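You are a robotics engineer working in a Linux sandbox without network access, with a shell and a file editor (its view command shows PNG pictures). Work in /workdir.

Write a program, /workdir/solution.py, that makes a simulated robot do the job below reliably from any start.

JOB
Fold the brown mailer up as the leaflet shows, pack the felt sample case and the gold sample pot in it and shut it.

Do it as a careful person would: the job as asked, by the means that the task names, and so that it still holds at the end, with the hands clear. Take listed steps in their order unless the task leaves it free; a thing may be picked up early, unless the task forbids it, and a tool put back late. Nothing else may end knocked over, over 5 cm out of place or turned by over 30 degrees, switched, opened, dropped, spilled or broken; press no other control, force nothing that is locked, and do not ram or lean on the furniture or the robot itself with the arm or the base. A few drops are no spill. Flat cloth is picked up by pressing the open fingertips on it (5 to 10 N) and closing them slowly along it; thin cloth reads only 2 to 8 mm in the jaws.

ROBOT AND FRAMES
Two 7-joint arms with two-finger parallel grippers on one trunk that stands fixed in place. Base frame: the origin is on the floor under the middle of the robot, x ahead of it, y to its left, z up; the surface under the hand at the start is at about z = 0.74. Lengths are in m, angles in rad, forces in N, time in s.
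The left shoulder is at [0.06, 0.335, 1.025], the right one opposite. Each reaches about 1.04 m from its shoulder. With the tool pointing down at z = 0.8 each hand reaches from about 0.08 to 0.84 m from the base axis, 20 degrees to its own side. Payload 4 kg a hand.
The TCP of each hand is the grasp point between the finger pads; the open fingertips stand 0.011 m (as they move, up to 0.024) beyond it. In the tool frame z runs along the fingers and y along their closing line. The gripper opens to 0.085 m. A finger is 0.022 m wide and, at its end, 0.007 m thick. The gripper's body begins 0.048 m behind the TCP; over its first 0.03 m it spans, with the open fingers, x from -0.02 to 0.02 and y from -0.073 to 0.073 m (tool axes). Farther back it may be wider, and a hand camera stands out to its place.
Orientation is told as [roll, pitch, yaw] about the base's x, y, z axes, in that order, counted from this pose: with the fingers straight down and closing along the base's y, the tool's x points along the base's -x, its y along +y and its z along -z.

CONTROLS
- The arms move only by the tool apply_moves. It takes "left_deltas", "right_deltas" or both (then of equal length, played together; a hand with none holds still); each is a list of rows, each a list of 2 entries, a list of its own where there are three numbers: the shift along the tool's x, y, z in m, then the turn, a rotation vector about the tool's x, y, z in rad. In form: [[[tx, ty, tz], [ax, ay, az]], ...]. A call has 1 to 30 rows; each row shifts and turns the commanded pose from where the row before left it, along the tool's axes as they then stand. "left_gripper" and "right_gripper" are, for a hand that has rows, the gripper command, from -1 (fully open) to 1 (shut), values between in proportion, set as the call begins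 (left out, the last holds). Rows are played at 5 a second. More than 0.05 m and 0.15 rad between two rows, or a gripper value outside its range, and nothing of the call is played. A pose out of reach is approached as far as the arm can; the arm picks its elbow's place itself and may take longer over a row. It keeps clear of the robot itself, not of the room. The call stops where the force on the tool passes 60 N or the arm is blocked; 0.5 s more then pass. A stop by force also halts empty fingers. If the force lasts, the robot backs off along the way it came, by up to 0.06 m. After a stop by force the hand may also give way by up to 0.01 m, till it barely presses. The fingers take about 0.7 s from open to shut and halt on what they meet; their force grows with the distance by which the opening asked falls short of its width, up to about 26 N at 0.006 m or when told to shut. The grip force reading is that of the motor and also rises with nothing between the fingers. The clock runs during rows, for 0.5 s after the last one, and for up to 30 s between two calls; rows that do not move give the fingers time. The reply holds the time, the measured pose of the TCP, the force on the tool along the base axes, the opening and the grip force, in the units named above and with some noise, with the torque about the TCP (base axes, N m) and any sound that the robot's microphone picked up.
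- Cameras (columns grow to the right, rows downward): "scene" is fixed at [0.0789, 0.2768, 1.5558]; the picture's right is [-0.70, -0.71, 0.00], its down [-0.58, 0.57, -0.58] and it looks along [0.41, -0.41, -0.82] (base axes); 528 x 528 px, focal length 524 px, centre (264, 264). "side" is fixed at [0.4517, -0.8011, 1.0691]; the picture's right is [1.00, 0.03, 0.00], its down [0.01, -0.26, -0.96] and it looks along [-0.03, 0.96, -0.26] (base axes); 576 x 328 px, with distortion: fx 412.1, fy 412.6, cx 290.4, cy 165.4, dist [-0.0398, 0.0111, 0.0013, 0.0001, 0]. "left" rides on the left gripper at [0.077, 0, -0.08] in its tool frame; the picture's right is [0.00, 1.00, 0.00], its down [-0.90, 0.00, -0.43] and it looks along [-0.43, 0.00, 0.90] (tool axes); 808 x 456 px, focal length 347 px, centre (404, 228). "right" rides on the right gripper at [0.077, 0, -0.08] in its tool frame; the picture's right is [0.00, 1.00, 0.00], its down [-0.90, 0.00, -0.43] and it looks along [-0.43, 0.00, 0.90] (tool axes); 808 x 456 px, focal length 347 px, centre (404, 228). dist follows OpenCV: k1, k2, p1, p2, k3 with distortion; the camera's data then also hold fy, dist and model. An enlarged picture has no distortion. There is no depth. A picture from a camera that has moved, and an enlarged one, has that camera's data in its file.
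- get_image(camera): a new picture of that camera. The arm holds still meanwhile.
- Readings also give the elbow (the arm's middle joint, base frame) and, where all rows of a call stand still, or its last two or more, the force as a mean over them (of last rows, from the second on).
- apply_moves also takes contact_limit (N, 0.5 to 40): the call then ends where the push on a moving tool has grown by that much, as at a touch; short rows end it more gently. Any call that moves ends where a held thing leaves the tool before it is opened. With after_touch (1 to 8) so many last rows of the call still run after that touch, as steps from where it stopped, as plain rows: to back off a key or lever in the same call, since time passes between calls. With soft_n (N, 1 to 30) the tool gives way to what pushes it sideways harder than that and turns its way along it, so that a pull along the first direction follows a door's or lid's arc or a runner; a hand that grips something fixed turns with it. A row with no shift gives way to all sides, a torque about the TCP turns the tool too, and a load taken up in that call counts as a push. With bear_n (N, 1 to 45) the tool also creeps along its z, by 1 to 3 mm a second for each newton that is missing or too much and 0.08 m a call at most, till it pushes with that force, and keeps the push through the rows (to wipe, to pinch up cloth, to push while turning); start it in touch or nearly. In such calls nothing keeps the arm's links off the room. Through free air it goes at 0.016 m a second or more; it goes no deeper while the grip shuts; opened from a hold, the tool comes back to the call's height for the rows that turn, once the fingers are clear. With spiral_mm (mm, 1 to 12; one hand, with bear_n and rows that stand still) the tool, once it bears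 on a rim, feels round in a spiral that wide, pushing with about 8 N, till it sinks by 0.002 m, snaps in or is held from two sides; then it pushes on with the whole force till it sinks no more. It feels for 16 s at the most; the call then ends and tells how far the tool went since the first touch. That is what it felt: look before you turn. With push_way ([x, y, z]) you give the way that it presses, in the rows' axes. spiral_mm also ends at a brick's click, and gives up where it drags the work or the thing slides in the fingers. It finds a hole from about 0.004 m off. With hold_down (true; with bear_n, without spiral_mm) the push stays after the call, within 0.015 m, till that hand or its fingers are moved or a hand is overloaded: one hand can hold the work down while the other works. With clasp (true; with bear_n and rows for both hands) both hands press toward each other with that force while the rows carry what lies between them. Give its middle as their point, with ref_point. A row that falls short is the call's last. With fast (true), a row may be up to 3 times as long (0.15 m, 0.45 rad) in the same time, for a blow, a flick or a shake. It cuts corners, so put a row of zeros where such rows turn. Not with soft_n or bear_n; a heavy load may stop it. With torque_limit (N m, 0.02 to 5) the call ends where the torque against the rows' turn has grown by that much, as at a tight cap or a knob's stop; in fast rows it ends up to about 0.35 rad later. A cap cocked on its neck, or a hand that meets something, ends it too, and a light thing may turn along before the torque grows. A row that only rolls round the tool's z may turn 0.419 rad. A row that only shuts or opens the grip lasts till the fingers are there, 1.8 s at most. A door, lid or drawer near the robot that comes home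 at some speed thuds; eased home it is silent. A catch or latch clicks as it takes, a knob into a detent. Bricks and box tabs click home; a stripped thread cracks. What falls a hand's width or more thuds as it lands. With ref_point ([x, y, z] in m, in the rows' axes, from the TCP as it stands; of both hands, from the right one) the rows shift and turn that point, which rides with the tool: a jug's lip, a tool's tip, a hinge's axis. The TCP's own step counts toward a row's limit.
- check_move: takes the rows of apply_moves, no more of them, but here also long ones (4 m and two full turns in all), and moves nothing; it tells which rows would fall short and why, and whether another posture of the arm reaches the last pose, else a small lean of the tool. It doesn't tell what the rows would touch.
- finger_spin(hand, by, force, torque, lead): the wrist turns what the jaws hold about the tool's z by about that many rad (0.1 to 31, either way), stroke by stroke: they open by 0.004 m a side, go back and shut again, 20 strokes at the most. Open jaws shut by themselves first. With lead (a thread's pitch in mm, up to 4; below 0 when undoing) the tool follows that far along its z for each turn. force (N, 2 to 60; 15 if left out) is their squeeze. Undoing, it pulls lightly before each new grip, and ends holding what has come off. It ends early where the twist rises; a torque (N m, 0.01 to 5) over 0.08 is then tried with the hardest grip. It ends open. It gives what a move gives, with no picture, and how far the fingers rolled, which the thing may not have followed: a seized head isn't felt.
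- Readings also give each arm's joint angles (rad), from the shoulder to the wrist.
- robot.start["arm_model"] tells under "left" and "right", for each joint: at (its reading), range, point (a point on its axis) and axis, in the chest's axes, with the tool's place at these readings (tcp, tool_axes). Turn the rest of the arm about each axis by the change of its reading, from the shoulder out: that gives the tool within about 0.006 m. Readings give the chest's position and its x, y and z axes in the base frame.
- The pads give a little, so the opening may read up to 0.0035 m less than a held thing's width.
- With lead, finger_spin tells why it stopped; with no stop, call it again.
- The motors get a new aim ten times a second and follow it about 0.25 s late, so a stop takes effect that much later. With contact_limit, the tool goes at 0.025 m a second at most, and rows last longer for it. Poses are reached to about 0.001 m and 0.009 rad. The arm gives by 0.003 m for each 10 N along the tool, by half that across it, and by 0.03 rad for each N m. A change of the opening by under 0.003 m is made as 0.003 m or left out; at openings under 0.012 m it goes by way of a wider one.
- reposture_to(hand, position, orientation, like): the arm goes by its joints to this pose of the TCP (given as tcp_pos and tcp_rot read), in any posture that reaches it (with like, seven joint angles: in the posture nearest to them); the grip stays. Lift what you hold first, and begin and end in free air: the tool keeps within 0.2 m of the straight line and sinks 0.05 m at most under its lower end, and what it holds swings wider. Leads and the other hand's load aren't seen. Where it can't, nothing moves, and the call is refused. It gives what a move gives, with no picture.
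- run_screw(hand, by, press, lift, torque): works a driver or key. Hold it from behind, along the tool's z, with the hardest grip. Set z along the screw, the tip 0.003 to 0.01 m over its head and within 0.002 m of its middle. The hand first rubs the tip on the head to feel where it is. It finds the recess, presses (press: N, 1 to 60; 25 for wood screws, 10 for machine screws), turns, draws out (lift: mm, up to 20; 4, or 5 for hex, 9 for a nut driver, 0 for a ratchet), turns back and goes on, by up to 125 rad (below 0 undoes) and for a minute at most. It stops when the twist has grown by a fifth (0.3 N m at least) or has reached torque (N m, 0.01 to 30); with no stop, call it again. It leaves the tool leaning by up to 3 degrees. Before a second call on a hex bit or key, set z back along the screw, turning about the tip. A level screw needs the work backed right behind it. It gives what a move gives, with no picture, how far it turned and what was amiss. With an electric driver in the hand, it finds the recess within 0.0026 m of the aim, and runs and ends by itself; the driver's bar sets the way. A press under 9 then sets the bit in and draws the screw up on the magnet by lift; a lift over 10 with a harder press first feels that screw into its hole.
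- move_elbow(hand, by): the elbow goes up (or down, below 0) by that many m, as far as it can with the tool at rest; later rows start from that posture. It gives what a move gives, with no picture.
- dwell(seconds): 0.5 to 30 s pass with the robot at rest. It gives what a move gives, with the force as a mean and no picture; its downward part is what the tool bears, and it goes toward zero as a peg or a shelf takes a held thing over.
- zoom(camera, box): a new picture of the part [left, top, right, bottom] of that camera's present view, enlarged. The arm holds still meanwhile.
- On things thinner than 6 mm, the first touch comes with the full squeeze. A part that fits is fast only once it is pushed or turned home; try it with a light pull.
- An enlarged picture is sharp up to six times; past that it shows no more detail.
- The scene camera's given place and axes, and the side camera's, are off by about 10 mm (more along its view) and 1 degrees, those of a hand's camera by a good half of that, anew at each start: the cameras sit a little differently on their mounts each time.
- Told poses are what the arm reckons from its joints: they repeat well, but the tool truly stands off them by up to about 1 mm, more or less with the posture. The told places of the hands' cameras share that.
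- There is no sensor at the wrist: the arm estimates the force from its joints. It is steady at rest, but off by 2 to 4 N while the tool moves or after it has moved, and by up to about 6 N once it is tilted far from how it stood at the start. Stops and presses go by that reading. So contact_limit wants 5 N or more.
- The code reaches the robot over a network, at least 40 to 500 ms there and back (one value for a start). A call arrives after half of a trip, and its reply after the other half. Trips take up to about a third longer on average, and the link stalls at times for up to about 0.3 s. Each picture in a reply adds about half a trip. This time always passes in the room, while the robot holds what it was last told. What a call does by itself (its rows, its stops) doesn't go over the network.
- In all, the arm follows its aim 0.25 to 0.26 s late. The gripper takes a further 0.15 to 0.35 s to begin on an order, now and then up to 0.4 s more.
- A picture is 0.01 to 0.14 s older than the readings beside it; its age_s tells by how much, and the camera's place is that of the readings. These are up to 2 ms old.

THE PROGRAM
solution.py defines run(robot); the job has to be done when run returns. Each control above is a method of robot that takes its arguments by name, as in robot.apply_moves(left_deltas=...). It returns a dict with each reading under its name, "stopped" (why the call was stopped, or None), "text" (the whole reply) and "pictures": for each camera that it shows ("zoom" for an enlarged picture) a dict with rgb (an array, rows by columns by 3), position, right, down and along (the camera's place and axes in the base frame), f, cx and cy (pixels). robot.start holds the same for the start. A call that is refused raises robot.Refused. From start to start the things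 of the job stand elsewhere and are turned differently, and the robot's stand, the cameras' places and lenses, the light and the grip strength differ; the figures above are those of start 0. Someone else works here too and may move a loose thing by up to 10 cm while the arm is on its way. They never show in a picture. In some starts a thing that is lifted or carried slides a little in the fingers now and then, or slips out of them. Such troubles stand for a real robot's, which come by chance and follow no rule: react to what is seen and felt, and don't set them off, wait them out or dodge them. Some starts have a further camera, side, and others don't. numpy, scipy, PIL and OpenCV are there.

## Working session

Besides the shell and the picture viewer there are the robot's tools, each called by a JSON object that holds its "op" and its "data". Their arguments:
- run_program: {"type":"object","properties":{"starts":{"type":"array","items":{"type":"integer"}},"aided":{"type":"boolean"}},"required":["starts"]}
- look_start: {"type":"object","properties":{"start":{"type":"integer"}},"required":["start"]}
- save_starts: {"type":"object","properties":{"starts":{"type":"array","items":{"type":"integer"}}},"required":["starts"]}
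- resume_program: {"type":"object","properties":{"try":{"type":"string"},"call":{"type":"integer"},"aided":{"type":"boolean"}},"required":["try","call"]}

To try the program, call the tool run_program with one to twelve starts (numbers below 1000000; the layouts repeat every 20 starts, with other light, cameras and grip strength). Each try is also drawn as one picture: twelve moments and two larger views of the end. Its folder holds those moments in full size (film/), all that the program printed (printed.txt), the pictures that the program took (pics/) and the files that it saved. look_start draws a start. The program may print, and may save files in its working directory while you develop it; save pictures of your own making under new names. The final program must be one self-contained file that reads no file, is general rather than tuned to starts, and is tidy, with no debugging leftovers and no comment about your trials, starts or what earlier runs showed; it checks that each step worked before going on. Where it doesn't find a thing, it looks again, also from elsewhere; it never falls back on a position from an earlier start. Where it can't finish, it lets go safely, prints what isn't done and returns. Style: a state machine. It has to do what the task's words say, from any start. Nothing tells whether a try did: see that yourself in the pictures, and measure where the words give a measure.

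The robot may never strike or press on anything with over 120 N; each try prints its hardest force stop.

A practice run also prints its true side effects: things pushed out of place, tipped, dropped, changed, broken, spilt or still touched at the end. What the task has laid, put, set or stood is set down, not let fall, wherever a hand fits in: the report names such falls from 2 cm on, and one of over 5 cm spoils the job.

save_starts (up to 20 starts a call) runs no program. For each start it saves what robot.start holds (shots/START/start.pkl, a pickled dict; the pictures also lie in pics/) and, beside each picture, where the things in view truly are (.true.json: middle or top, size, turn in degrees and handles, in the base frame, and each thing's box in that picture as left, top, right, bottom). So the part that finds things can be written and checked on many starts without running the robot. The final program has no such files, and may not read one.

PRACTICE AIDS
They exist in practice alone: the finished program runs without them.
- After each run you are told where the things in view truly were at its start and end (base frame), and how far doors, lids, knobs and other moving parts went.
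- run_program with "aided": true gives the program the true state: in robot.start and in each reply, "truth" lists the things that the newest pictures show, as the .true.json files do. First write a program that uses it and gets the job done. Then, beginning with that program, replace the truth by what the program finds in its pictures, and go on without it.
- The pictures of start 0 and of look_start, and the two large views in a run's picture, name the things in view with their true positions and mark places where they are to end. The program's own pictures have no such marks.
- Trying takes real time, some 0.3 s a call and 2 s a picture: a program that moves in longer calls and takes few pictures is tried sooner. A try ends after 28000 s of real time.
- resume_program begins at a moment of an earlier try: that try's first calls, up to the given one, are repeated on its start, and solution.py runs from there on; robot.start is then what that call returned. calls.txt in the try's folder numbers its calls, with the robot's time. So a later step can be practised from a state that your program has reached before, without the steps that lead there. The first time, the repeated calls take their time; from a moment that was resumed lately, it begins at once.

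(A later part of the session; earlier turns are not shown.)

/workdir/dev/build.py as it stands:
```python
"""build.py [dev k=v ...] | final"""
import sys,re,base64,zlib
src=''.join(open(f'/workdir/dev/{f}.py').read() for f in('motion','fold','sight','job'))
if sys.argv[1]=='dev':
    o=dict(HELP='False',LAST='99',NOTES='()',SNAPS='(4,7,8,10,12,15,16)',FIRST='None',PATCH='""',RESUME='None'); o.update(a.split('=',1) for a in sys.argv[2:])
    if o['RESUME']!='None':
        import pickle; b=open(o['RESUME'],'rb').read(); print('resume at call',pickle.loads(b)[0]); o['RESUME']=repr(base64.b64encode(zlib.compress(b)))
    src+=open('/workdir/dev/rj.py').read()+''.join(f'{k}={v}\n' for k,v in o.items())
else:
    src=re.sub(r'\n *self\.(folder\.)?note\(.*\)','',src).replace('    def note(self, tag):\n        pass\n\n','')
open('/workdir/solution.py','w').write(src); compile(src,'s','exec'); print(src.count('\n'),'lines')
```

```bash
cd /workdir; wc -l dev/motion.py dev/fold.py dev/sight.py dev/job.py dev/rj.py dev/build.py; cat dev/job.py
```

```text
  273 dev/motion.py
  449 dev/fold.py
  353 dev/sight.py
  504 dev/job.py
   95 dev/rj.py
   11 dev/build.py
 1685 total


# ---------------------------------------------------------------- the job

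class Item:
    """A thing to pack: how to find it, its width in the fingers, and its place and the hand's spin in the tray."""

    def __init__(self, name, find, width, radius, spot, spin):
        self.name, self.find, self.width, self.radius, self.spot, self.spin = name, find, width, radius, spot, spin
        self.round = radius == width / 2
        self.pose, self.hand = None, None


GRIP_Z = 5                       # of the fingertips over a thing's underside
WAYPOINT = 228, -45              # beside the tray, where a hand can roll freely
LOOKOUTS = (((150, -20, 265), FRONT, (10, -5)), ((165, 20, 265), BACK, (15, -12)), ((180, 30, 265), OUTWARD, (0, 0)),
            ((260, 150, 265), BACK, (0, 0)), ((280, -40, 265), BACK, (-5, -15)))
HAND_BALLS = [(82, 0, 112, 20), (60, 30, 165, 25), (60, -30, 165, 25), (-44, 0, 115, 18), (0, 0, 140, 40),
              (0, 62, 60, 16), (0, -62, 60, 16), (0, 58, 95, 16), (0, -58, 95, 16)]
FINISHED_SIDE = {"outer": 90, "top": 88, "inner": 92, "front ear": 90, "back ear": 90}


class Job:
    """The state machine. Each state looks first, does what is left of its step and checks the result."""

    def __init__(self, robot):
        self.robot, self.arms = robot, Arms(robot)
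        self.folder, (self.left, self.right) = Folder(self.arms), self.arms.hands
        self.cameras = {hand: Camera() for hand in self.arms.hands}
        self.case = Item("felt sample case", find_case, 42, 36, (27, 0), -110)
        self.pot = Item("gold sample pot", find_pot, 44, 22, (37, 0), -142)
        self.angles, self.latched, self.carrying = dict.fromkeys(PANELS, 0), set(), None
        self.in_work = self.upset = ()                  # the creases being folded, and those to gauge anew after trouble
        self.chart = self.first = self.second = None
        left, right = self.arms.hands
        self.states = {  # state: (what it does, the state to go on from after trouble)
            "find the things": (self.survey, None),
            "make room": (self.make_room, None),
            "square the blank": (self.square, None),
            "loosen the front wall": (self.loosen_front, "square the blank"),
            "raise the back wall": (self.raise_back, None),
            "move the blank to the work place": (lambda: self.shift(self.second), None),
            "raise the front wall": (self.raise_front, None),
            "fold the right ears in": (lambda: self.fold_ears(right), "raise the front wall"),
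            "roll the right wall in": (lambda: self.fold_side(right), "raise the front wall"),
            "fold the left ears in": (lambda: self.fold_ears(left), None),
            "roll the left wall in": (lambda: self.fold_side(left), "fold the left ears in"),
            "pack the felt sample case": (lambda: self.pack(self.case), None),
            "pack the gold sample pot": (lambda: self.pack(self.pot), "pack the felt sample case"),
            "stand the lid up": (self.stand_lid_up, None),
            "fold the wings in": (self.fold_wings, None),
            "bend the tuck flap": (self.bend_tuck, None),
            "shut the lid": (self.shut, "stand the lid up")}

    def run(self):
        names, troubles = list(self.states), {}
        state = names[0]
        while state is not None:
            action, fallback = self.states[state]
            try:
                action()
                state = (names + [None])[names.index(state) + 1]
            except (Trouble, self.robot.Refused) as trouble:
                print(f"Trouble at '{state}': {trouble}")
                troubles[state] = troubles.get(state, 0) + 1
                self.retreat()
                self.upset = self.in_work
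                if troubles[state] > 3:
                    print("Not done:", ", ".join(names[names.index(state):]) + ".")
                    return
                state = fallback or state
        print("Done: the mailer is folded, packed and shut.")

    def both(self, value):
        return dict.fromkeys(self.arms.hands, value)

    # -- looking

    def look(self, *hands):
        return [View(self.robot.get_image(camera=hand.name)["pictures"][hand.name], self.cameras[hand], hand.pads())
                for hand in hands or self.arms.hands]

    def look_from(self, frame, lookout):
        self.arms.travel({hand: hand.place(frame, *lookout, width=OPEN) for hand in self.arms.hands}, self.both(OPEN))
        return self.look()

    def track(self, views, unsure):
        """Fits the mailer to these pictures; tells whether the fit is sound."""
        last, fits, unsure = self.folder.frame.pose, [], list(dict.fromkeys([*self.upset, *unsure]))
        for pose in last, search(views, self.angles, last, (120, 120, 36)):
            angles = gauge(views, pose, self.angles, unsure)
            loose = {name: 1.5 if name.split()[0] in self.latched and "wing" not in name else 5 for name in angles if angles[name]}
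            fits.append(Fit(views, pose, angles, loose))
            if fits[0].sound and fits[0].bare < 0.01:
                break
        fit = max(fits, key=lambda fit: cover(views, fit.pose, fit.angles))
        if fit.sound:
            self.folder.frame, self.angles, self.upset = table_frame(fit.pose), fit.angles, ()
        return fit.sound

    def locate(self, *unsure):
        """Finds the mailer and the angles of these creases, from elsewhere if need be."""
        if self.track(self.look(), unsure):
            return
        if self.folder.holder or self.folder.clamper or self.carrying:
            raise Trouble("the mailer is not as expected")
        self.rise()
        frame, views = square_frame(*self.folder.frame.pose[:2]), []
        for lookout in LOOKOUTS[1:]:
            views += self.look_from(frame, lookout)
            if self.track(views, unsure) or self.track(views, [name for name in PANELS if self.angles[name] or name in unsure]):
                return
        raise Trouble("the mailer is not in sight")

    def spot(self, item, views):
        """Takes a thing's pose from the nearest picture that shows it; tells whether one did."""
        finds = [(np.linalg.norm(view.position - [*pose[:2], TABLE]), view, pose) for view in views if (pose := item.find(view)) is not None]
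        if finds:
            _, view, item.pose = min(finds, key=lambda find: find[0])
            if self.in_tray(item) and (pose := item.find(view, CARD)) is not None:
                item.pose = pose
        return bool(finds)

    def seek(self, item):
        self.rise()
        frame = square_frame(*self.folder.frame.pose[:2])
        if not any(self.spot(item, self.look_from(frame, LOOKOUTS[k])) for k in (4, 3, 1, 2, 0)):
            raise Trouble(f"the {item.name} is not in sight")

    def in_tray(self, item):
        return bool(self.latched) and (abs(self.folder.frame.local([*item.pose[:2], TABLE])[:2]) < (HALF_X, HALF_Y)).all()

    # -- getting ready and getting out

    def ready(self, stations, *unsure):
        """Parks the hands, finds the mailer and, if it has strayed, brings it back to the work place."""
        self.in_work = unsure or self.in_work
        self.folder.park(stations)
        self.locate(*unsure)
        movable = self.angles["back"] > 70 and self.angles["lid"] < 15 and not self.folder.holder
        if movable and self.strayed(self.second, 35, 10):
            self.shift(self.second)
        self.folder.park(stations)

    def strayed(self, goal, distance, angle):
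        miss = self.folder.frame.pose - goal.pose
        return np.hypot(*miss[:2]) > distance or abs(miss[2]) > angle

    def expect(self, what, least):
        """Checks that these creases stand at these angles at least."""
        self.locate(*least)
        if any(self.angles[name] < angle for name, angle in least.items()):
            raise Trouble(f"{what} did not stay")

    def rise(self):
        """Takes both hands straight up, over the lid's height, and out to their sides."""
        frame = square_frame(*self.folder.frame.pose[:2])
        self.arms.travel({hand: hand.shifted(z=max(0, 255 - hand.tip_in(frame)[2])) for hand in self.arms.hands})
        for hand in self.arms.hands:
            self.folder.unflip(hand)
            spin = np.clip(hand.spin_in(frame), OUTWARD, FRONT)
            self.arms.travel({hand: hand.place(frame, (150 if spin > -135 else 200, -50, 255), spin)})

    def retreat(self):
        """Sets down what is carried, lets go of the mailer and takes the hands clear."""
        self.folder.holder = self.folder.clamper = None
        for step in self.set_down, *(lambda hand=hand: self.let_go(hand) for hand in self.arms.hands), self.rise:
            try:
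                step()
            except (Trouble, self.robot.Refused) as trouble:
                print("Trouble in letting go:", trouble)

    def let_go(self, hand):
        hand.aim = hand.pose.copy()
        if hand.opening > 1.3 and hand.width < 30:
            self.arms.move({hand: [hand.aim] * 2}, {hand: 30})
        if hand.tip_in(self.folder.frame)[2] < 230:
            self.arms.travel({hand: hand.drawn_back(50)}, step=20)

    def set_down(self):
        """Lowers a carried thing till it touches, and lets go of it."""
        if self.carrying:
            item, self.carrying = self.carrying, None
            hand = item.hand
            self.arms.move({hand: hand.shifted(z=GRIP_Z - 6 - hand.tip_in(self.folder.frame)[2])}, step=3, contact_limit=6)
            self.arms.move({hand: [hand.aim] * 3}, {hand: item.width + 8})
            self.arms.travel({hand: hand.shifted(z=25)}, step=15)

    # -- the blank

    def survey(self):
        frame = square_frame(430, np.clip((self.left.pose[1] + self.right.pose[1]) / 2, -50, 40))
        self.folder.frame, views = frame, self.look()
        self.arms.raise_elbow()
        for count, lookout in enumerate(LOOKOUTS):
            views += self.look_from(frame, lookout)
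            if count == 1:
                self.arms.reposture(self.left)
            if count >= 2:
                for camera in self.cameras.values():
                    camera.learn_card([view for view in views if view.camera is camera])
                for view in views:
                    view.forget()
                fit = Fit(views, search(views[-6:], {}, (450, 20, -90), (160, 240, 180)), {}, {}, list(self.cameras.values()))
                if fit.sound and all([self.spot(item, views) for item in (self.case, self.pot)]):
                    self.folder.frame = table_frame(fit.pose)
                    self.chart = Chart(views, fit.pose, [self.case.pose, self.pot.pose])
                    self.first, self.second = self.chart.places()
                    return
        raise Trouble("the mailer, the case and the pot are not all in sight")

    def make_room(self, margin=10):
        """Sets aside what lies where the blank will go."""
        swept = self.chart.swept(self.folder.frame.pose, self.first, self.second)
        for item, other in (self.pot, self.case), (self.case, self.pot):
            if swept[self.chart.index(item.pose[:2])] < item.radius + margin:
                hand = self.pick(item, self.second)
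                goal = self.chart.parking(swept, item.pose, item.radius, other.pose, hand)
                self.arms.travel({hand: hand.shifted(*(goal - item.pose[:2]))}, step=20)
                self.check_grip(item)
                self.set_down()
                self.arms.travel({hand: hand.shifted(z=90)}, {hand: 76})
                item.pose[:2] = goal
                self.spot(item, self.look(hand))
                self.rise()

    def square(self):
        """Slides the blank to its first place and makes sure that nothing has got in its way meanwhile."""
        self.shift(self.first)
        self.rise()
        views = self.look_from(self.first, LOOKOUTS[3])
        for item in self.case, self.pot:
            self.spot(item, views)
        self.make_room(-5)

    def shift(self, goal):
        """Brings the mailer to this place."""
        for _ in range(7):
            if self.latched:
                self.folder.park(self.both(AT_BACK))
            elif self.right.tip_in(self.folder.frame)[2] > 200 or self.angles["back"] > 20:
                self.folder.park(self.both(BESIDE), square_frame(*self.folder.frame.pose[:2]))
            self.locate()
            if not self.strayed(goal, 15, 4):
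                return
            if self.latched:
                self.folder.carry(self.right, goal)
            elif self.angles["back"] > 20:
                self.folder.slide(goal, [((-180, -15), (180, -15))])
            else:
                self.folder.slide(goal, [((-120, 10), (120, 10)), ((0, -85), (0, 155))])
        raise Trouble("the mailer does not get to its place")

    def hold_flat(self):
        if not self.folder.holder:
            self.ready(self.both(BESIDE))
            if self.strayed(self.first, 25, 8):
                self.shift(self.first)
                self.ready(self.both(BESIDE))
        self.folder.hold(self.left, (5, 80), OUTWARD, (20, 0), OPEN, 42)
        self.locate()

    def loosen_front(self):
        for push in PUSHES[:2]:
            self.hold_flat()
            self.folder.loosen_front(self.right, push)
            self.angles["front"] = 20
            self.ready({self.right: BESIDE}, "front")
            if self.angles["front"] > 14:
                return
        self.first = square_frame(max(self.first.origin[0] - 22, 300), self.first.origin[1])
        raise Trouble("the front wall does not come off the table")

    def raise_back(self):
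        if not self.folder.holder:
            self.ready(self.both(BESIDE), "back", "tuck")
        for push in PUSHES:
            if self.angles["back"] < 35:
                self.hold_flat()
                if self.folder.swing_lid(self.right, self.left, push):
                    self.angles.update(back=56, tuck=12, lid=1)
                self.locate("back", "tuck")
        if self.angles["back"] < 35:
            raise Trouble("the lid does not come off the table")
        self.folder.hold_side(self.left)
        self.folder.back_wall(self.right, self.tuck_edge())
        self.angles.update({"back": 89, "tuck": 5, "left back ear": -37, "right back ear": -37})
        self.expect("the back wall", {"back": 76})

    def raise_front(self):
        self.ready({self.right: BESIDE, self.left: AT_FRONT}, "front")
        if self.angles["front"] < 76:
            self.folder.hold_base(self.left, (50, 21), (14, -17))
            self.locate()
            self.folder.front_wall(self.right)
            self.angles.update({"front": 91, "left front ear": -43, "right front ear": -43})
            self.folder.park({self.right: BESIDE})
            self.expect("the front wall", {"front": 76})

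    def hold_for(self, hand, station, *unsure):
        """Has the other hand hold the base down, while this one waits beside the mailer."""
        holder = self.arms.other(hand)
        if self.folder.holder is not holder:
            self.ready({hand: station, holder: AT_FRONT}, *unsure)
        self.folder.hold_base(holder)
        self.ready({hand: station}, *unsure)

    def fold_ears(self, hand):
        back, front = hand.name + " back ear", hand.name + " front ear"
        if self.angles[hand.name + " top"] > 25:
            return
        self.hold_for(hand, BESIDE, back, front)
        if self.angles[back] < 15:
            self.folder.back_ear(hand)
            self.angles[back] = 68
            self.folder.unflip(hand)
        if self.angles[front] < 15:
            self.folder.front_ear(hand)
            self.angles[front] = 74
        self.folder.park({hand: AT_BACK})
        self.expect("an ear", {back: 15, front: 15})

    def fold_side(self, hand):
        outer, top, inner = (f"{hand.name} {name}" for name in ("outer", "top", "inner"))
        self.hold_for(hand, AT_BACK, outer, top, inner)
        if self.angles[top] < 25 and self.angles[outer] > 22:
            self.folder.flatten_side(hand)
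            self.angles[outer] = 10
        for push in PUSHES:
            if self.angles[top] < 25 and self.folder.raise_side(hand, push):
                self.angles.update({outer: 40, top: 37, inner: 11})
            elif self.angles[top] < 25:
                self.hold_for(hand, AT_BACK, inner)
        if self.angles[top] < 25:
            raise Trouble("the side wall does not come off the table")
        self.folder.roll_side(hand)
        rolled = hand.opening < 28
        clicked = self.folder.seat_tabs(hand, self.arms.other(hand))
        if rolled:
            self.angles.update({f"{hand.name} {name}": angle for name, angle in FINISHED_SIDE.items()}, back=88, front=88)
        if not clicked:
            raise Trouble("the tabs did not click")
        self.latched.add(hand.name)

    # -- the things

    def over(self, item, spin, z, width=None):
        """The pose of the item's hand over it. The hand leans a little toward its camera."""
        lean = turn([0, 0, spin - FRONT])[:2, :2] @ [0, -6]
        return item.hand.place(square_frame(*item.pose[:2]), (0, 0, z), spin, lean, width=item.width)

    def grip_spin(self, item, opening, liked):
        """The hand's spin, of those that fit the thing, that keeps clearest of all around it."""
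        other = self.pot if item is self.case else self.case
        solids = solids_at(self.folder.frame.pose, self.angles)
        around = np.array([a + t * (b - a) for solid in solids for a in solid[::2] for b in solid[1::2] for t in np.linspace(0, 1, 9)])
        around = np.vstack([around[around[:, 2] > TABLE + 6], [(*(other.pose[:2] + other.radius * np.array([cos(a), sin(a)])), TABLE + 12) for a in range(0, 360, 20)]])
        balls = np.array(HAND_BALLS + [(0, k * (opening / 2 + 5), z, 10) for k in (1, -1) for z in (5, 20, 35)])

        def cost(spin):
            pose = self.over(item, spin, GRIP_Z)
            points = pose[:3] + (balls[:, :3] * [1, 1, -1] + [0, 0, 15]) @ tool_axes(pose).T
            gaps = np.linalg.norm(points[:, None] - around, axis=2).min(1) - balls[:, 3]
            rooms = self.chart.room_at(points) - balls[:, 3]
            return 0.05 * abs(spin - liked) + np.clip(8 - gaps, 0, None).sum() + 0.1 * np.clip(8 - rooms, 0, 40).sum()
        along = item.hand.side * item.pose[2] + 90
        return min(range(-390, -99, 15) if item.round else [s for s in along + 180 * np.arange(-4, 3) if -400 < s < -95], key=cost)

    def route(self, item, frame, spin, z):
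        """From beside the tray to a thing, round the tray's walls and lid."""
        x, y = (frame.local([*item.pose[:2], TABLE]) * [item.hand.side, 1, 1])[:2]
        corners = [] if self.in_tray(item) or not self.latched else [WAYPOINT, (max(x, WAYPOINT[0]), y)]
        end = self.over(item, spin, z)
        return [np.r_[item.hand.place(frame, (*corner, 0), spin)[:2], end[2:]] for corner in corners] + [end]

    def pick(self, item, frame):
        """Looks at a thing from above till it lies where it was seen, grips it and lifts it a little."""
        for _ in range(4):
            inside = self.in_tray(item)
            hand = item.hand = item.hand if inside and item.hand else self.left if item.pose[1] > frame.origin[1] else self.right
            floor, opening = (CARD, item.width + 14) if inside else (0, 76)
            spin, seen = self.grip_spin(item, opening, item.spin if inside else INWARD), item.pose.copy()
            path = self.route(item, frame, spin, 110)
            if np.linalg.norm((path[-1] - hand.aim)[:3]) < 110:
                path = path[-1:]
            self.arms.travel({hand: [np.r_[path[0][:2], max(hand.aim[2], path[0][2]), hand.aim[3:]]] + path}, {hand: 76})
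            if not self.spot(item, self.look(hand)):
                self.seek(item)
                continue
            turned = 0 if item.round else abs((item.pose[2] - seen[2] + 90) % 180 - 90)
            if np.linalg.norm((item.pose - seen)[:2]) < 5 and turned < 4:
                break
        else:
            raise Trouble(f"the {item.name} does not lie still in sight")
        spin += 0 if item.round else hand.side * ((item.pose[2] - seen[2] + 90) % 180 - 90)
        self.arms.travel({hand: self.over(item, spin, 70 if inside else 36)}, {hand: opening})
        if not self.arms.move({hand: self.over(item, spin, floor + GRIP_Z)}, step=5, contact_limit=8):
            raise Trouble(f"the fingers meet something beside the {item.name}")
        self.arms.move({hand: [hand.aim] * 4}, {hand: 0})
        self.carrying = item
        self.arms.move({hand: hand.shifted(z=9)}, step=5)
        self.check_grip(item)
        self.folder.note("picked")
        return hand

    def check_grip(self, item):
        if abs(item.hand.opening - item.width) > 4:
            self.carrying = item if item.hand.opening > 8 else None
            raise Trouble(f"the {item.name} is not in the fingers")

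    def packed(self, item):
        """Tells whether a thing lies at its place in the tray, or near it."""
        if not self.in_tray(item) or item.hand is None:
            return False
        x, y, _ = self.folder.frame.local([*item.pose[:2], TABLE])
        return abs(x * item.hand.side - item.spot[0]) < 10 and abs(y - item.spot[1]) < 10

    def pack(self, item):
        self.ready(self.both(AT_BACK))
        self.spot(item, self.look())
        if self.packed(item):
            return
        hand = self.pick(item, self.folder.frame)
        lean = turn([0, 0, item.spin - FRONT])[:2, :2] @ [0, -6]

        def pose(x, y, z):
            return self.folder.at(hand, (x, y, z), item.spin, lean, width=item.width)
        if not self.in_tray(item):
            spin = hand.spin_in(square_frame(0, 0))
            self.arms.travel({hand: self.route(item, self.folder.frame, spin, 26)[::-1] + [pose(*WAYPOINT, 26)]}, step=25)
            self.check_grip(item)
            self.locate()
            self.arms.travel({hand: [pose(205, -25, 35), pose(160, -15, 84), pose(*item.spot, 84)]}, step=30)
            self.check_grip(item)
        self.arms.move({hand: pose(*item.spot, CARD + GRIP_Z + 10)}, step=20)
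        self.set_down()
        self.arms.travel({hand: pose(*item.spot, 85)}, step=20)
        self.arms.travel({hand: pose(*item.spot, 120)}, {hand: 76})
        item.pose[:2] = hand.pose[:2]
        if not (self.spot(item, self.look(hand)) and self.packed(item)):
            raise Trouble(f"the {item.name} does not lie at its place")

    # -- the lid

    def tuck_edge(self):
        """The y and z of the tuck flap's free edge."""
        return slabs(self.angles)[list(PANELS).index("tuck")][3, 1:]

    def stand_lid_up(self):
        """A lid whose tuck flap has missed the tray stays half open, and has to start afresh."""
        self.ready(self.both(ABOVE), "lid", "tuck")
        if 15 < self.angles["lid"] < 65:
            self.folder.park({self.right: AT_BACK})
            self.folder.stand_lid_up(self.left, self.right, self.tuck_edge())
            self.angles["lid"] = -5
            self.ready(self.both(ABOVE), "lid", "tuck")
            if self.angles["lid"] > 15:
                raise Trouble("the lid did not stay up")

    def fold_wings(self):
        wings = {hand: hand.name + " wing" for hand in (self.right, self.left)}
        self.ready(self.both(ABOVE), *wings.values())
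        for hand, wing in wings.items():
            if self.angles[wing] < 76:
                self.ready(self.both(AT_BACK))
                self.folder.clamp(self.arms.other(hand))
                self.folder.fold_wing(hand)
                self.angles[wing] = 92
        self.folder.park(self.both(ABOVE))
        self.expect("a wing", dict.fromkeys(wings.values(), 76))

    def bend_tuck(self):
        self.ready(self.both(ABOVE), "lid", "tuck")
        if self.angles["tuck"] < 30:
            self.ready({self.left: AT_BACK})
            self.folder.clamp(self.left)
            tuck = slabs(self.angles)[list(PANELS).index("tuck")].mean(0)
            self.folder.fold_tuck(self.right, np.degrees(np.arctan2(tuck[1] - HALF_Y, tuck[2] - WALL)))
            self.angles.update(tuck=45, lid=-8)
            self.folder.park(self.both(ABOVE))
            self.expect("the tuck flap", {"tuck": 30})

    def shut(self):
        if self.angles["lid"] < 65:
            self.ready({self.left: AT_BACK, self.right: ABOVE})
            way_back = self.folder.back_stop(self.left)
            self.track(self.look(self.right), ())
            self.folder.shut_lid(self.right, self.left)
            self.arms.travel({self.left: way_back})
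        self.check_lid(65)
        if not self.folder.press_lid(self.right):
            raise Trouble("the lid does not go home")
        self.check_lid(78)

    def check_lid(self, least):
        """Takes the lid for sprung half open unless the pictures show it down this far."""
        self.angles.update(lid=48, tuck=55)
        self.ready(self.both(ABOVE), "lid", "tuck")
        if self.angles["lid"] < least:
            raise Trouble("the lid did not stay shut")


def run(robot):
    Job(robot).run()
```

```bash
cd /workdir; cat dev/fold.py
```

```text
# ---------------------------------------------------------------- folding
# The mailer's frame: x along the front wall, y toward the lid, z up from the table (mm).

CARD = 2.8
HALF_X, HALF_Y, WALL, LID = 93.2, 56.5, 59.2, 109.3
FRONT, INWARD, BACK, OUTWARD = -90, -180, -270, -360      # where a hand's camera stands
AT_FRONT = (115, -75, 160), FRONT, (0, 0)                 # stations: fingertips, spin and lean of a waiting hand
AT_BACK = (175, -55, 150), BACK, (14, -18)
BESIDE = (195, 0, 150), OUTWARD, (14, 0)
ABOVE = (190, 0, 250), OUTWARD, (15, 0)
UNFLIP_AT, UNFLIP_LEAN = (215, -60, 150), (8, -22)        # where a wrist is nearly straight and has room to swing
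SIDE_X, SIDE_WIDTH = 89.8, 9.6                            # the middle and the thickness of a finished side wall
PUSHES = 9.5, 12, 14.5                                    # how far a pad is pushed into a flap's edge
TUCK_IN = 101                                             # from the lid's hinge to the finger that steers the tuck flap
OVERSHOOT = np.array([0.25, 0.25, 0.5])


class Flap:
    """A panel that lies flat beyond a crease: a point of the crease, the way out, its length."""

    def __init__(self, crease, outward, length=0.0):
        self.crease, self.outward, self.length = np.array(crease, float), np.array(outward, float), length

    def point(self, angle, radius, below=CARD / 2):
        """A point of its underside when it is raised by this angle."""
        out = radius * cos(angle) + below * sin(angle)
        return np.array([*(self.crease + out * self.outward), CARD / 2 + radius * sin(angle) - below * cos(angle)])


class Folder:
    """The moves that fold the mailer."""

    def __init__(self, arms):
        self.arms = arms
        self.frame, self.holder, self.held, self.clamper = None, None, None, None

    def note(self, tag):
        pass

    def at(self, hand, *where, **more):
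        return hand.place(self.frame, *where, **more)

    def park(self, stations, frame=None):
        """Takes hands to stations at their sides of the mailer, from where their cameras see it."""
        def pose(hand, station, spin=None):
            return hand.place(frame, station[0], spin or station[1], station[2], width=0)
        frame, opened = frame or self.frame, [hand for hand, at in stations.items() if at[1] == OUTWARD]
        for hand in stations:
            self.release(hand)
            self.unflip(hand)
        stations = {hand: at for hand, at in stations.items() if abs(hand.aim - pose(hand, at)).max() > 12}
        for hand, station in stations.items():
            spin = hand.spin_in(frame)
            if (station is AT_FRONT) != (spin > -135):
                self.arms.travel({hand: pose(hand, AT_FRONT, spin)})
                if self.unflip(hand):
                    self.arms.travel({hand: pose(hand, AT_FRONT, spin)})
            if station is not AT_FRONT and spin > -135:
                self.arms.travel({hand: [pose(hand, AT_FRONT, BACK), pose(hand, AT_BACK)]})
                if hand is self.arms.left:
                    self.arms.reposture(hand)
        self.arms.travel({hand: pose(hand, station) for hand, station in stations.items()})
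        for hand, station in stations.items():
            if self.unflip(hand):
                self.arms.travel({hand: pose(hand, station)})
        self.arms.move({}, {hand: OPEN for hand in opened if hand.width < OPEN})

    def unflip(self, hand):
        """A wrist that has been straight may come back flipped, and can't roll then. Turns it back; tells if it had to."""
        if not hand.flipped():
            return False
        frame = square_frame(max(self.frame.origin[0], 450), self.frame.origin[1])
        pose = hand.place(frame, UNFLIP_AT, hand.spin_in(frame), UNFLIP_LEAN, width=0)
        self.arms.travel({hand: [pose + [0, 0, max(0, hand.aim[2] - pose[2]), 0, 0, 0], pose]})
        self.arms.reposture(hand)
        return True

    def hold(self, hand, spot, spin, lean, width, force=32):
        """Presses the blank on the table with the fingertips. If it has slid under them, they are set anew."""
        place = self.frame.world((hand.side * spot[0], spot[1], 0))
        if self.holder is hand and np.linalg.norm(place - self.held[0]) < 4:
            return
        self.release(hand)
        above = self.at(hand, (spot[0], spot[1] + 1.2 * min(lean[1], 0), 95), spin, lean, width=width)
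        self.arms.travel({hand: [above, self.at(hand, (*spot, 16), spin, lean, width=width)]}, {hand: width})
        if not self.arms.touch(hand, 25) or hand.pose[2] > self.at(hand, (*spot, 9), spin, lean)[2] + width / 2 * sin(abs(lean[1])):
            raise Trouble("the holding hand does not find the blank")
        self.holder, self.held = hand, (place, above)
        self.arms.bear(hand, force)

    def hold_base(self, hand, spot=(25, -10), lean=(12, -3)):
        self.hold(hand, spot, FRONT, lean, 0)

    def release(self, hand):
        """Takes a hand off the mailer, if it holds it."""
        if self.holder is hand:
            self.holder = None
            self.arms.ease_off(hand, 45)
            self.arms.travel({hand: self.held[1]})
        if self.clamper is hand:
            self.clamper = None
            self.unclamp(hand)

    def slide(self, goal, pairs):
        """Both hands press a fingertip on the blank and take it toward the goal. It lags, so they overshoot."""
        def pose(hand, frame, z):
            x, y, _ = frame.world((*spots[hand], 0))
            return hand.place(square_frame(x, y), (0, 0, z), OUTWARD, (6, np.interp(x, (230, 330), (16, 0))), width=0)
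        start, hands = self.frame.pose, self.arms.hands
        way = (goal.pose - start) * (1 + OVERSHOOT) * min(1, 45 / max(abs(goal.yaw - start[2]), 1))
        frames = [table_frame(start + way * [min(1, 2 * t), min(1, 2 * t), t]) for t in np.linspace(0, 1, 7)[1:]]
        ends = max((pair[::k] for pair in pairs for k in (1, -1)), key=lambda pair: np.subtract(*pair) @ frames[2].axes[1, :2])
        spots, heights = dict(zip(hands, ends)), {}
        self.arms.travel({h: [pose(h, self.frame, z) for z in (110, 14)] for h in hands}, {h: 0 for h in hands})
        for hand in hands:
            if not self.arms.touch(hand):
                raise Trouble("a fingertip does not find the blank")
            heights[hand] = hand.pose[2] - pose(hand, self.frame, 0)[2]
        self.arms.move({h: pose(h, self.frame, heights[h] - 5) for h in hands}, step=5)
        self.arms.move({h: [pose(h, frame, heights[h] - 5) for frame in frames] for h in hands}, step=14)
        self.arms.move({h: h.shifted(z=12) for h in hands})
        self.arms.travel({h: h.shifted(z=120) for h in hands}, {h: 60 for h in hands})
        self.frame = table_frame(start + way / (1 + OVERSHOOT))

    def lift(self, hand, flap, spin, push):
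        """Presses a finger pad against the flap's edge and swings the edge off the table."""
        def pose(a, radius):
            return self.at(hand, flap.point(a, radius), spin, 4 * flap.outward, (*(OPEN / 2 * flap.outward), 0), width=OPEN)
        start = pose(0, flap.length + 7)
        self.arms.travel({hand: [start + [0, 0, z, 0, 0, 0] for z in (75, 12)]}, {hand: OPEN})
        if self.arms.touch(hand):
            level = hand.aim[2] - 0.5 - start[2]
        else:
            level = self.feel_level(hand, start, pose(0, 10)) + 0.4
        if level > 6:
            raise Trouble("the fingers meet something above the table")
        level = np.array([0, 0, level, 0, 0, 0])
        arc = [pose(a, flap.length - push * min(1, 0.5 + a / 16)) + level for a in (0, 2, 5, 8, 14, *np.linspace(22, 68, 6))]
        self.arms.move({hand: [start + level] + arc}, step=7)
        self.note("lifted")
        self.arms.move({hand: [pose(a, flap.length + 8) for a in (60, 45)]}, step=20)

    def feel_level(self, hand, off_table, on_card):
        """Where a flap overhangs the table's edge, the table's level is felt on the card instead."""
        up = np.array([0, 0, 1, 0, 0, 0])
        self.arms.travel({hand: [off_table + 45 * up, on_card + 45 * up, on_card + 12 * up]})
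        if not self.arms.touch(hand):
            raise Trouble("the fingers do not find the card")
        level = hand.aim[2] - on_card[2] - CARD
        self.arms.travel({hand: [on_card + 45 * up, off_table + 45 * up, off_table + 10 * up]})
        return level

    def crease(self, hand, pose, start):
        """Pushes a wall nearly flat on the base, so that it springs back to upright."""
        self.arms.move({hand: [pose(a) for a in (*range(start, 151, 15), 163)]}, step=12)
        self.arms.press_to(hand, pose(163))
        self.note("creased")
        self.arms.move({hand: [pose(a) for a in (140, 115, 90, 70)]}, step=20)

    def loosen_front(self, hand, push):
        self.lift(hand, Flap((28, -HALF_Y), (0, -1), 58.6), OUTWARD, push)
        self.arms.move({hand: hand.shifted(z=45)})

    def take_flap(self, hand, flap, spin, grip, push):
        """Sets a flap ajar, brings one finger under it, sets it upright and pinches it. Tells whether it holds it."""
        def pose(out, z):
            return self.at(hand, (*(flap.crease + out * flap.outward), z), spin, 12 * flap.outward, (*(30 * flap.outward), 0), width=60)
        self.lift(hand, flap, spin, push)
        self.arms.move({hand: [pose(flap.length + 9, 45), pose(flap.length + 4, 6)]}, {hand: 60})
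        self.arms.move({hand: [pose(flap.length - 13, 14), pose(flap.length - 24, 20)]}, step=8)
        self.arms.move({hand: [grip] * 2}, {hand: 0}, step=5)
        self.note("pinched")
        if hand.pinches() and np.linalg.norm(hand.force) < 17:
            return True
        self.arms.move({hand: [hand.aim] * 2 + [hand.shifted(z=70)]}, {hand: 40})
        return False

    def swing_lid(self, hand, holder, push):
        """Swings the lid and the back wall over by the tuck flap, far enough to get behind them. Tells whether it did."""
        def grip(back, tip, pull=0):
            root = Flap((20, HALF_Y), (0, 1)).point(back, WALL + LID + pull, 0)
            return self.at(hand, root + [0, 22 * cos(back + tip), 22 * sin(back + tip)], OUTWARD,
                           (0, 90 - back - tip), width=CARD)
        self.arms.travel({hand: self.at(hand, (120, 210, 120), OUTWARD)})
        taken = self.take_flap(hand, Flap((20, HALF_Y + WALL + LID), (0, 1), 52.5), OUTWARD, grip(0, 78), push)
        if taken:
            self.hold_side(holder)
            self.arms.move({hand: [grip(b, 78 - 0.8 * b, min(b / 15, 3)) for b in range(10, 131, 10)]}, step=25)
            self.note("swung")
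            self.arms.move({hand: [grip(b, 0.6 * (85 - b), 0) for b in (115, 100, 80, 64)]}, step=25)
            self.arms.move({}, {hand: 40})
        self.arms.travel({hand: [hand.drawn_back(60), self.at(hand, (200, 130, 230), OUTWARD, (10, 0))]})
        return taken

    def hold_side(self, hand):
        self.hold(hand, (185, 0), OUTWARD, (14, 0), 50)

    def back_wall(self, hand, top):
        """Gets behind the leaning lid, whose top edge is at this y and z, and creases the back wall."""
        def pose(at, lean):
            return self.at(hand, at, BACK, (0, lean), (0, -11, 0), width=0)
        flap = Flap((-10, HALF_Y), (0, 1))
        self.arms.move({hand: [pose((60, top[0] + 30, 260), 5), pose((0, top[0] + 31, max(top[1] - 128, 40)), 15),
                               pose((-10, 135, 36), 30)]}, {hand: 0})
        self.note("behind")
        self.crease(hand, lambda a: pose(flap.point(a, 48), np.interp(a, (90, 150), (28, 10))), 60)
        self.arms.travel({hand: [pose((0, 130, 60), 25), pose((215, 125, 120), 10), self.at(hand, (225, 0, 150), BACK, width=0)]})

    def front_wall(self, hand):
        def pose(at):
            return self.at(hand, at, OUTWARD, (10, -6), (0, 6.7, 0), width=0)
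        flap = Flap((32, -HALF_Y), (0, -1), 58.6)
        self.arms.travel({hand: [pose((60, -132, 95)), pose((32, -128, 8))]}, {hand: 0})
        self.note("behind")
        self.arms.move({hand: pose((32, -108, 8))}, step=12)
        self.crease(hand, lambda a: pose(flap.point(a, 48)), 30)
        self.arms.travel({hand: pose((32, -100, 95))})

    def sweep_ear(self, hand, way, spin, low, angles, outward, backward):
        """Sweeps an ear inward, pushing low and sliding upward, so that its wall does not tip over."""
        self.arms.move({hand: [
            self.at(hand, (90 + 38 * cos(a), way * (HALF_Y - 38 * sin(a)), low + np.interp(a, (0, 120), (0, 12))), spin,
                    (np.interp(a, angles, outward), np.interp(a, angles, backward)), width=0)
            for a in range(-75, 121, 15)]}, step=15)
        self.note("ear")

    def back_ear(self, hand):
        def pose(at, lean):
            return self.at(hand, at, OUTWARD, lean, width=0)
        self.arms.travel({hand: [pose((150, -70, 95), (15, 0)), pose((165, 10, 50), (30, 0)), pose((152, 112, 16), (30, 14)),
                                 pose((98, 116, 11), (12, 24))]}, {hand: 0})
        self.sweep_ear(hand, 1, OUTWARD, 11, (-75, -40, -15, 10, 45, 90), (10, 16, 27, 32, 34, 36), (24, 24, 16, 4, -10, -22))
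        self.arms.move({hand: [pose((100, 10, 23), (36, -22)), pose((160, -20, 70), (10, -10))]})

    def front_ear(self, hand):
        def pose(at, lean):
            return self.at(hand, at, BACK, lean, width=0)
        self.arms.travel({hand: [pose((160, -60, 95), (8, -10)), pose((110, -118, 95), (6, -6)), pose((94, -114, 9), (6, -8))]}, {hand: 0})
        self.sweep_ear(hand, -1, BACK, 7, (-45, 0, 90), (6, 12, 22), (-8, -10, -16))
        self.arms.move({hand: [pose((100, -12, 19), (20, -16)), pose((160, -20, 70), (8, -12))]})

    def flatten_side(self, hand):
        """Presses a half-raised side wall back on the table."""
        path = [self.at(hand, (x, -12, z), BACK, (10, -8), width=0) for x, z in ((130, 125), (135, 60), (148, 20), (150, 7))]
        self.arms.travel({hand: path + path[-2::-1]}, {hand: 0}, step=20)

    def raise_side(self, hand, push):
        """Pulls the outer wall up by the inner one, clamps the narrow top strip and breaks its crease. Tells whether it did."""
        outer, inner = Flap((HALF_X, -12), (1, 0)), Flap((159.1, -12), (1, 0), 57.2)

        def grip(angle, radius, up, lean=0, inward=0):
            at = outer.point(angle, radius, 0) + up * np.array([sin(lean), 0, cos(lean)]) - [inward, 0, 0]
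            return self.at(hand, at, BACK, (lean, np.interp(angle, (0, 45), (-4, -10))), width=CARD)
        if not self.take_flap(hand, inner, BACK, grip(0, 66, 27), push):
            return False
        self.arms.move({hand: [grip(a, 66, 27 - a / 25, max(0, a - 60) * 0.6) for a in range(15, 91, 15)]}, step=15)
        self.arms.move({hand: grip(90, 66, 20, 18)}, step=2)
        self.note("raised")
        self.arms.move({hand: grip(90, 66, 22, 18, 8)}, {hand: 8}, step=4)
        self.arms.move({hand: [grip(90, 66, 9, 18, 6), grip(90, 59.1, 2.5, 6, 3.5)]}, step=6)
        self.arms.move({hand: [grip(90, 59.1, 2.5, 4)] * 4}, {hand: 0})
        self.note("regrip")
        self.arms.move({hand: [grip(a, 59.1, 2.5, -0.15 * (90 - a)) for a in range(78, 17, -12)]}, step=10)
        self.note("bent")
        self.arms.move({hand: [hand.aim] * 3}, {hand: 24})
        self.note("opened")
        self.arms.move({hand: [self.at(hand, (x, -12, z), BACK, (0, -10)) for x, z in ((134, 47), (121, 62), (103, 78))]}, step=12)
        self.note("pushed")
        self.arms.move({hand: [hand.shifted(z=60)]}, step=20)
        self.note("left")
        return True

    def roll_side(self, hand):
        """The inner finger rolls the inner wall over and down while the outer one backs the outer wall."""
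        self.arms.move({hand: self.at(hand, (210, -12, 130), BACK, (18, 0), width=48)}, {hand: 48})
        self.note("outside")
        for inner, outer in (((186, 62), (231, 44)), ((150, 72), (193, 52)), ((112, 82), (154, 60)), ((78, 73), (120, 49)),
                             ((58, 66), (99, 42)), ((57, 56), (96, 42)), ((60, 38), (95.5, 34)), ((62, 22), (95.5, 22)),
                             ((72, 25), (95.5, 25)), ((82, 29), (95.5, 29))):
            self.astride(hand, inner, outer)
            if inner[0] in (186, 78, 60): self.note("roll")

    def astride(self, hand, inner, outer):
        """Puts one fingertip inside the side wall and one outside it, each at its (x, z)."""
        gap = np.subtract(outer, inner)
        width, (x, z) = np.hypot(*gap), np.add(inner, outer) / 2
        lean = np.degrees(np.arctan2(-gap[1], gap[0]))
        tilt = min(0, -24 + 0.45 * lean + 0.2 * max(x - 90, 0))
        self.arms.move({hand: self.at(hand, (x, -19, z), BACK, (lean, tilt), width=width)}, {hand: width}, step=10)

    def seat_tabs(self, hand, helper):
        """One hand keeps the inner wall upright while the other presses the wall's top. Tells whether the tabs clicked."""
        def press(x, z):
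            return self.at(helper, (-x, 28, z), FRONT, (np.interp(x, (-20, 70), (20, 50)), -14), (7, 0, -1), width=0)

        def cage(shut, z=29):
            pose = self.at(hand, (SIDE_X + (0 if shut else 1.5), -19, z), BACK, (0, -24), width=SIDE_WIDTH if shut else 14)
            self.arms.move({hand: [pose] * 3}, {hand: 0 if shut else 14})
        self.arms.clicks = 0
        for _ in range(3):
            cage(True)
            self.note("shut")
            if not SIDE_WIDTH + 3 < hand.opening < 26:
                break
            cage(True, 35)
            self.arms.move({}, {hand: 28})
        if hand.opening > SIDE_WIDTH + 3:
            self.unclamp(hand, 30 + hand.opening / 2)
            return False
        cage(False)
        self.holder = None
        self.arms.ease_off(helper, 45)
        self.arms.travel({helper: [press(-20, 75), press(25, 84), press(65, 78), press(88.5, 73)]})
        self.arms.touch(helper, 14)
        for force in (22, 27, 32, 37, 37, 37, 37):
            latched = self.arms.clicks
            self.arms.bear(helper, 27 if latched else force)
            self.note("press")
            cage(True)
            cage(False)
            if latched:
                break
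        cage(True)
        self.arms.ease_off(helper, 10)
        self.arms.travel({helper: [press(65, 76), press(25, 84), press(-20, 100)]})
        self.unclamp(hand)
        return self.arms.clicks > 0

    def clamp(self, hand):
        """Holds the tray by a side wall."""
        def pose(x, z):
            return self.at(hand, (x, -16 - 0.5 * (z - 24), z), BACK, (0, -26), width=SIDE_WIDTH)
        if self.clamper is hand:
            return
        self.arms.travel({hand: [pose(130, 100), pose(SIDE_X, 85)]}, {hand: 34}, step=25)
        free = self.arms.move({hand: pose(SIDE_X, 24)}, step=5, contact_limit=10)
        if free:
            self.arms.move({hand: [hand.aim] * 3}, {hand: 0})
        if not free or abs(hand.opening - SIDE_WIDTH) > 3.5:
            raise Trouble("the side wall is not between the fingers")
        self.clamper = hand

    def carry(self, hand, goal):
        """Takes the tray to another place."""
        self.clamp(hand)
        self.frame = goal
        self.arms.move({hand: self.at(hand, (SIDE_X, -16, 24), BACK, (0, -26), width=SIDE_WIDTH)}, step=12, swing=3)

    def unclamp(self, hand, width=30):
        self.arms.move({}, {hand: width})
        self.arms.travel({hand: [hand.drawn_back(70), self.at(hand, (160, -55, 120), BACK, (5, -15), width=0)]})

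    def fold_wing(self, hand):
        """Sweeps a wing flat against the upright lid, so that it springs back to square."""
        def pose(angle, radius=38, up=0, push=0):
            lean = np.interp(angle, (0, 60, 110, 150), (28, 36, 36, 26)), np.interp(angle, (0, 45, 90, 150), (12, 4, -12, -20))
            z = np.interp(angle, (45, 130), (100, 116)) + up
            return self.at(hand, (82.1 + radius * cos(angle), HALF_Y + 2 + push - radius * sin(angle), z), BACK, lean, width=0)
        self.arms.travel({hand: [pose(10, 125, 40), pose(-30, 100), pose(-50, 50)]}, {hand: 0})
        self.note("behind")
        self.arms.move({hand: [pose(a) for a in range(-45, 151, 15)] + [pose(165, 40, 0, 24)]}, step=14)
        self.note("flat")
        self.arms.move({hand: [pose(135, 42), pose(105, 46), pose(80, 62), pose(50, 130, 30)]}, step=20)
        self.note("wing")

    def fold_tuck(self, hand, tilt):
        """Pinches the tuck flap of a lid that tilts back so far, and bends it forward while the lid gives way."""
        def pose(back, lean, radius=16, width=CARD):
            at = (35, HALF_Y + 2 + LID * sin(back) - radius * sin(lean), 60.6 + LID * cos(back) + radius * cos(lean))
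            spin, aslant = spin_and_lean(leaning((0, -lean)) @ leaning((12, 0)))
            return self.at(hand, at, OUTWARD + spin, aslant, width=width)
        self.arms.travel({hand: [self.at(hand, *ABOVE, width=0), pose(tilt, 8, 85, 60), pose(tilt, 8, 16, 60)]}, {hand: 60})
        self.arms.move({hand: [pose(tilt + 2, 8)] * 4}, {hand: 0})
        if not hand.pinches():
            raise Trouble("the tuck flap is not between the fingers")
        self.arms.move({hand: [pose(34 * t, 8 + 56 * t) for t in np.linspace(0.2, 1, 5)]}, step=12)
        self.note("tuck")
        self.arms.move({hand: [pose(22, 46), pose(8, 36)]}, step=20)
        self.arms.move({}, {hand: 40})
        self.arms.travel({hand: [hand.drawn_back(30), pose(4, 15, 85, 40), self.at(hand, *ABOVE, width=0)]})

    def stop_pose(self, hand, at=(22, HALF_Y + CARD / 2, 48), lean=50):
        return self.at(hand, at, BACK, (lean, 12), (0, -11, 0), width=0)

    def back_stop(self, hand):
        """Sets the fingertips against the back wall, so that the tray can't slide away. Gives the way back."""
        way = [self.stop_pose(hand, *step) for step in (((165, 20, 110), 25), ((140, 85, 55), 36), ((35, 75, 48), 50))]
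        self.arms.travel({hand: way + [self.stop_pose(hand)]}, {hand: 0}, step=30)
        return way[::-1]

    def shut_lid(self, hand, stop):
        """The front finger folds the tuck flap in and draws it down; the rear one follows on the lid."""
        def front(angle, radius, lean=0):
            at = -20, HALF_Y - radius * cos(angle), 60.6 + radius * sin(angle)
            return self.at(hand, at, OUTWARD, (0, lean), (0, -31, 0), width=62)

        def rear(y, z):
            return self.at(hand, (-20, y, z), OUTWARD, (0, -11), (0, OPEN / 2, 0), width=OPEN)
        self.arms.travel({hand: [front(94, 205), front(97, 160)]}, {hand: 62})
        self.arms.move({hand: [front(*way) for way in ((88, 134), (76, 124), (57, 124), (45, 122), (33, 112), (25, TUCK_IN))]}, step=8)
        self.note("closing")
        backward = np.r_[self.frame.axes[:, 1], 0, 0, 0]
        for _ in range(2):
            self.arms.press_to(hand, front(25, TUCK_IN) + backward * (backward @ (stop.pose - self.stop_pose(stop))), 14)
        self.note("bent")
        more = hand.aim - front(25, TUCK_IN)
        self.arms.move({hand: [front(angle, TUCK_IN + out, lean) + more for angle, out, lean in ((17, 0, -5), (9, 0, -9), (3, 3, -12))]}, step=6)
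        self.note("closing")
        self.arms.move({hand: [rear(12, 76)] * 2}, {hand: OPEN})
        self.arms.move({hand: [rear(8, 68), rear(4, 60)]}, step=4)
        self.note("pressed")
        self.arms.move({hand: [rear(4, 66), rear(4, 75)]}, step=3)
        self.arms.travel({hand: rear(4, 150)})

    def stand_lid_up(self, hand, holder, edge):
        """One hand holds a side wall down; the other pushes the lid back by the tuck flap's edge, at this y and z."""
        def hold(x, z):
            return self.at(holder, (x, -40, z), BACK, (45, -8), (6.7, 0, 0), width=0)

        def push(angle, out=0):
            at = -25, HALF_Y - (radius + out) * sin(angle), 40 + radius * cos(angle)
            return self.at(hand, at, OUTWARD, (10, -10), (0, 6.7, 0), width=0)
        radius, start = np.hypot(*(edge - (HALF_Y, 60.6))), np.degrees(np.arctan2(HALF_Y - edge[0], edge[1] - 60.6))
        self.arms.travel({holder: [hold(150, 110), hold(91.5, 76)]}, {holder: 0}, step=25)
        if not self.arms.touch(holder):
            raise Trouble("the holding hand does not find the side wall")
        self.arms.bear(holder, 22)
        self.note("held")
        before = push(start) - np.r_[25 * self.frame.axes[:, 1], 0, 0, 0]
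        self.arms.travel({hand: [np.r_[before[:2], hand.aim[2], before[3:]], before]}, {hand: 0})
        self.note("before")
        self.arms.move({hand: [push(angle) for angle in np.linspace(start, -22, 9)]}, step=14)
        self.note("back")
        self.arms.travel({hand: [push(0), push(25), push(25) + [0, 0, 80, 0, 0, 0], self.at(hand, *ABOVE, width=0)]}, step=25)
        self.arms.ease_off(holder, 20)
        self.arms.travel({holder: hold(150, 110)})

    def press_lid(self, hand):
        """Presses the lid's front edge down. Tells whether it got home."""
        def pose(z):
            return self.at(hand, (0, -36, z), OUTWARD, width=0)
        self.arms.travel({hand: [pose(150), pose(88)]}, {hand: 0})
        self.arms.move({hand: pose(57)}, step=3, contact_limit=14)
        home = hand.pose[2] < pose(67)[2]
        self.note("home")
        self.arms.travel({hand: [pose(70), pose(150)]}, step=15)
        return home
```

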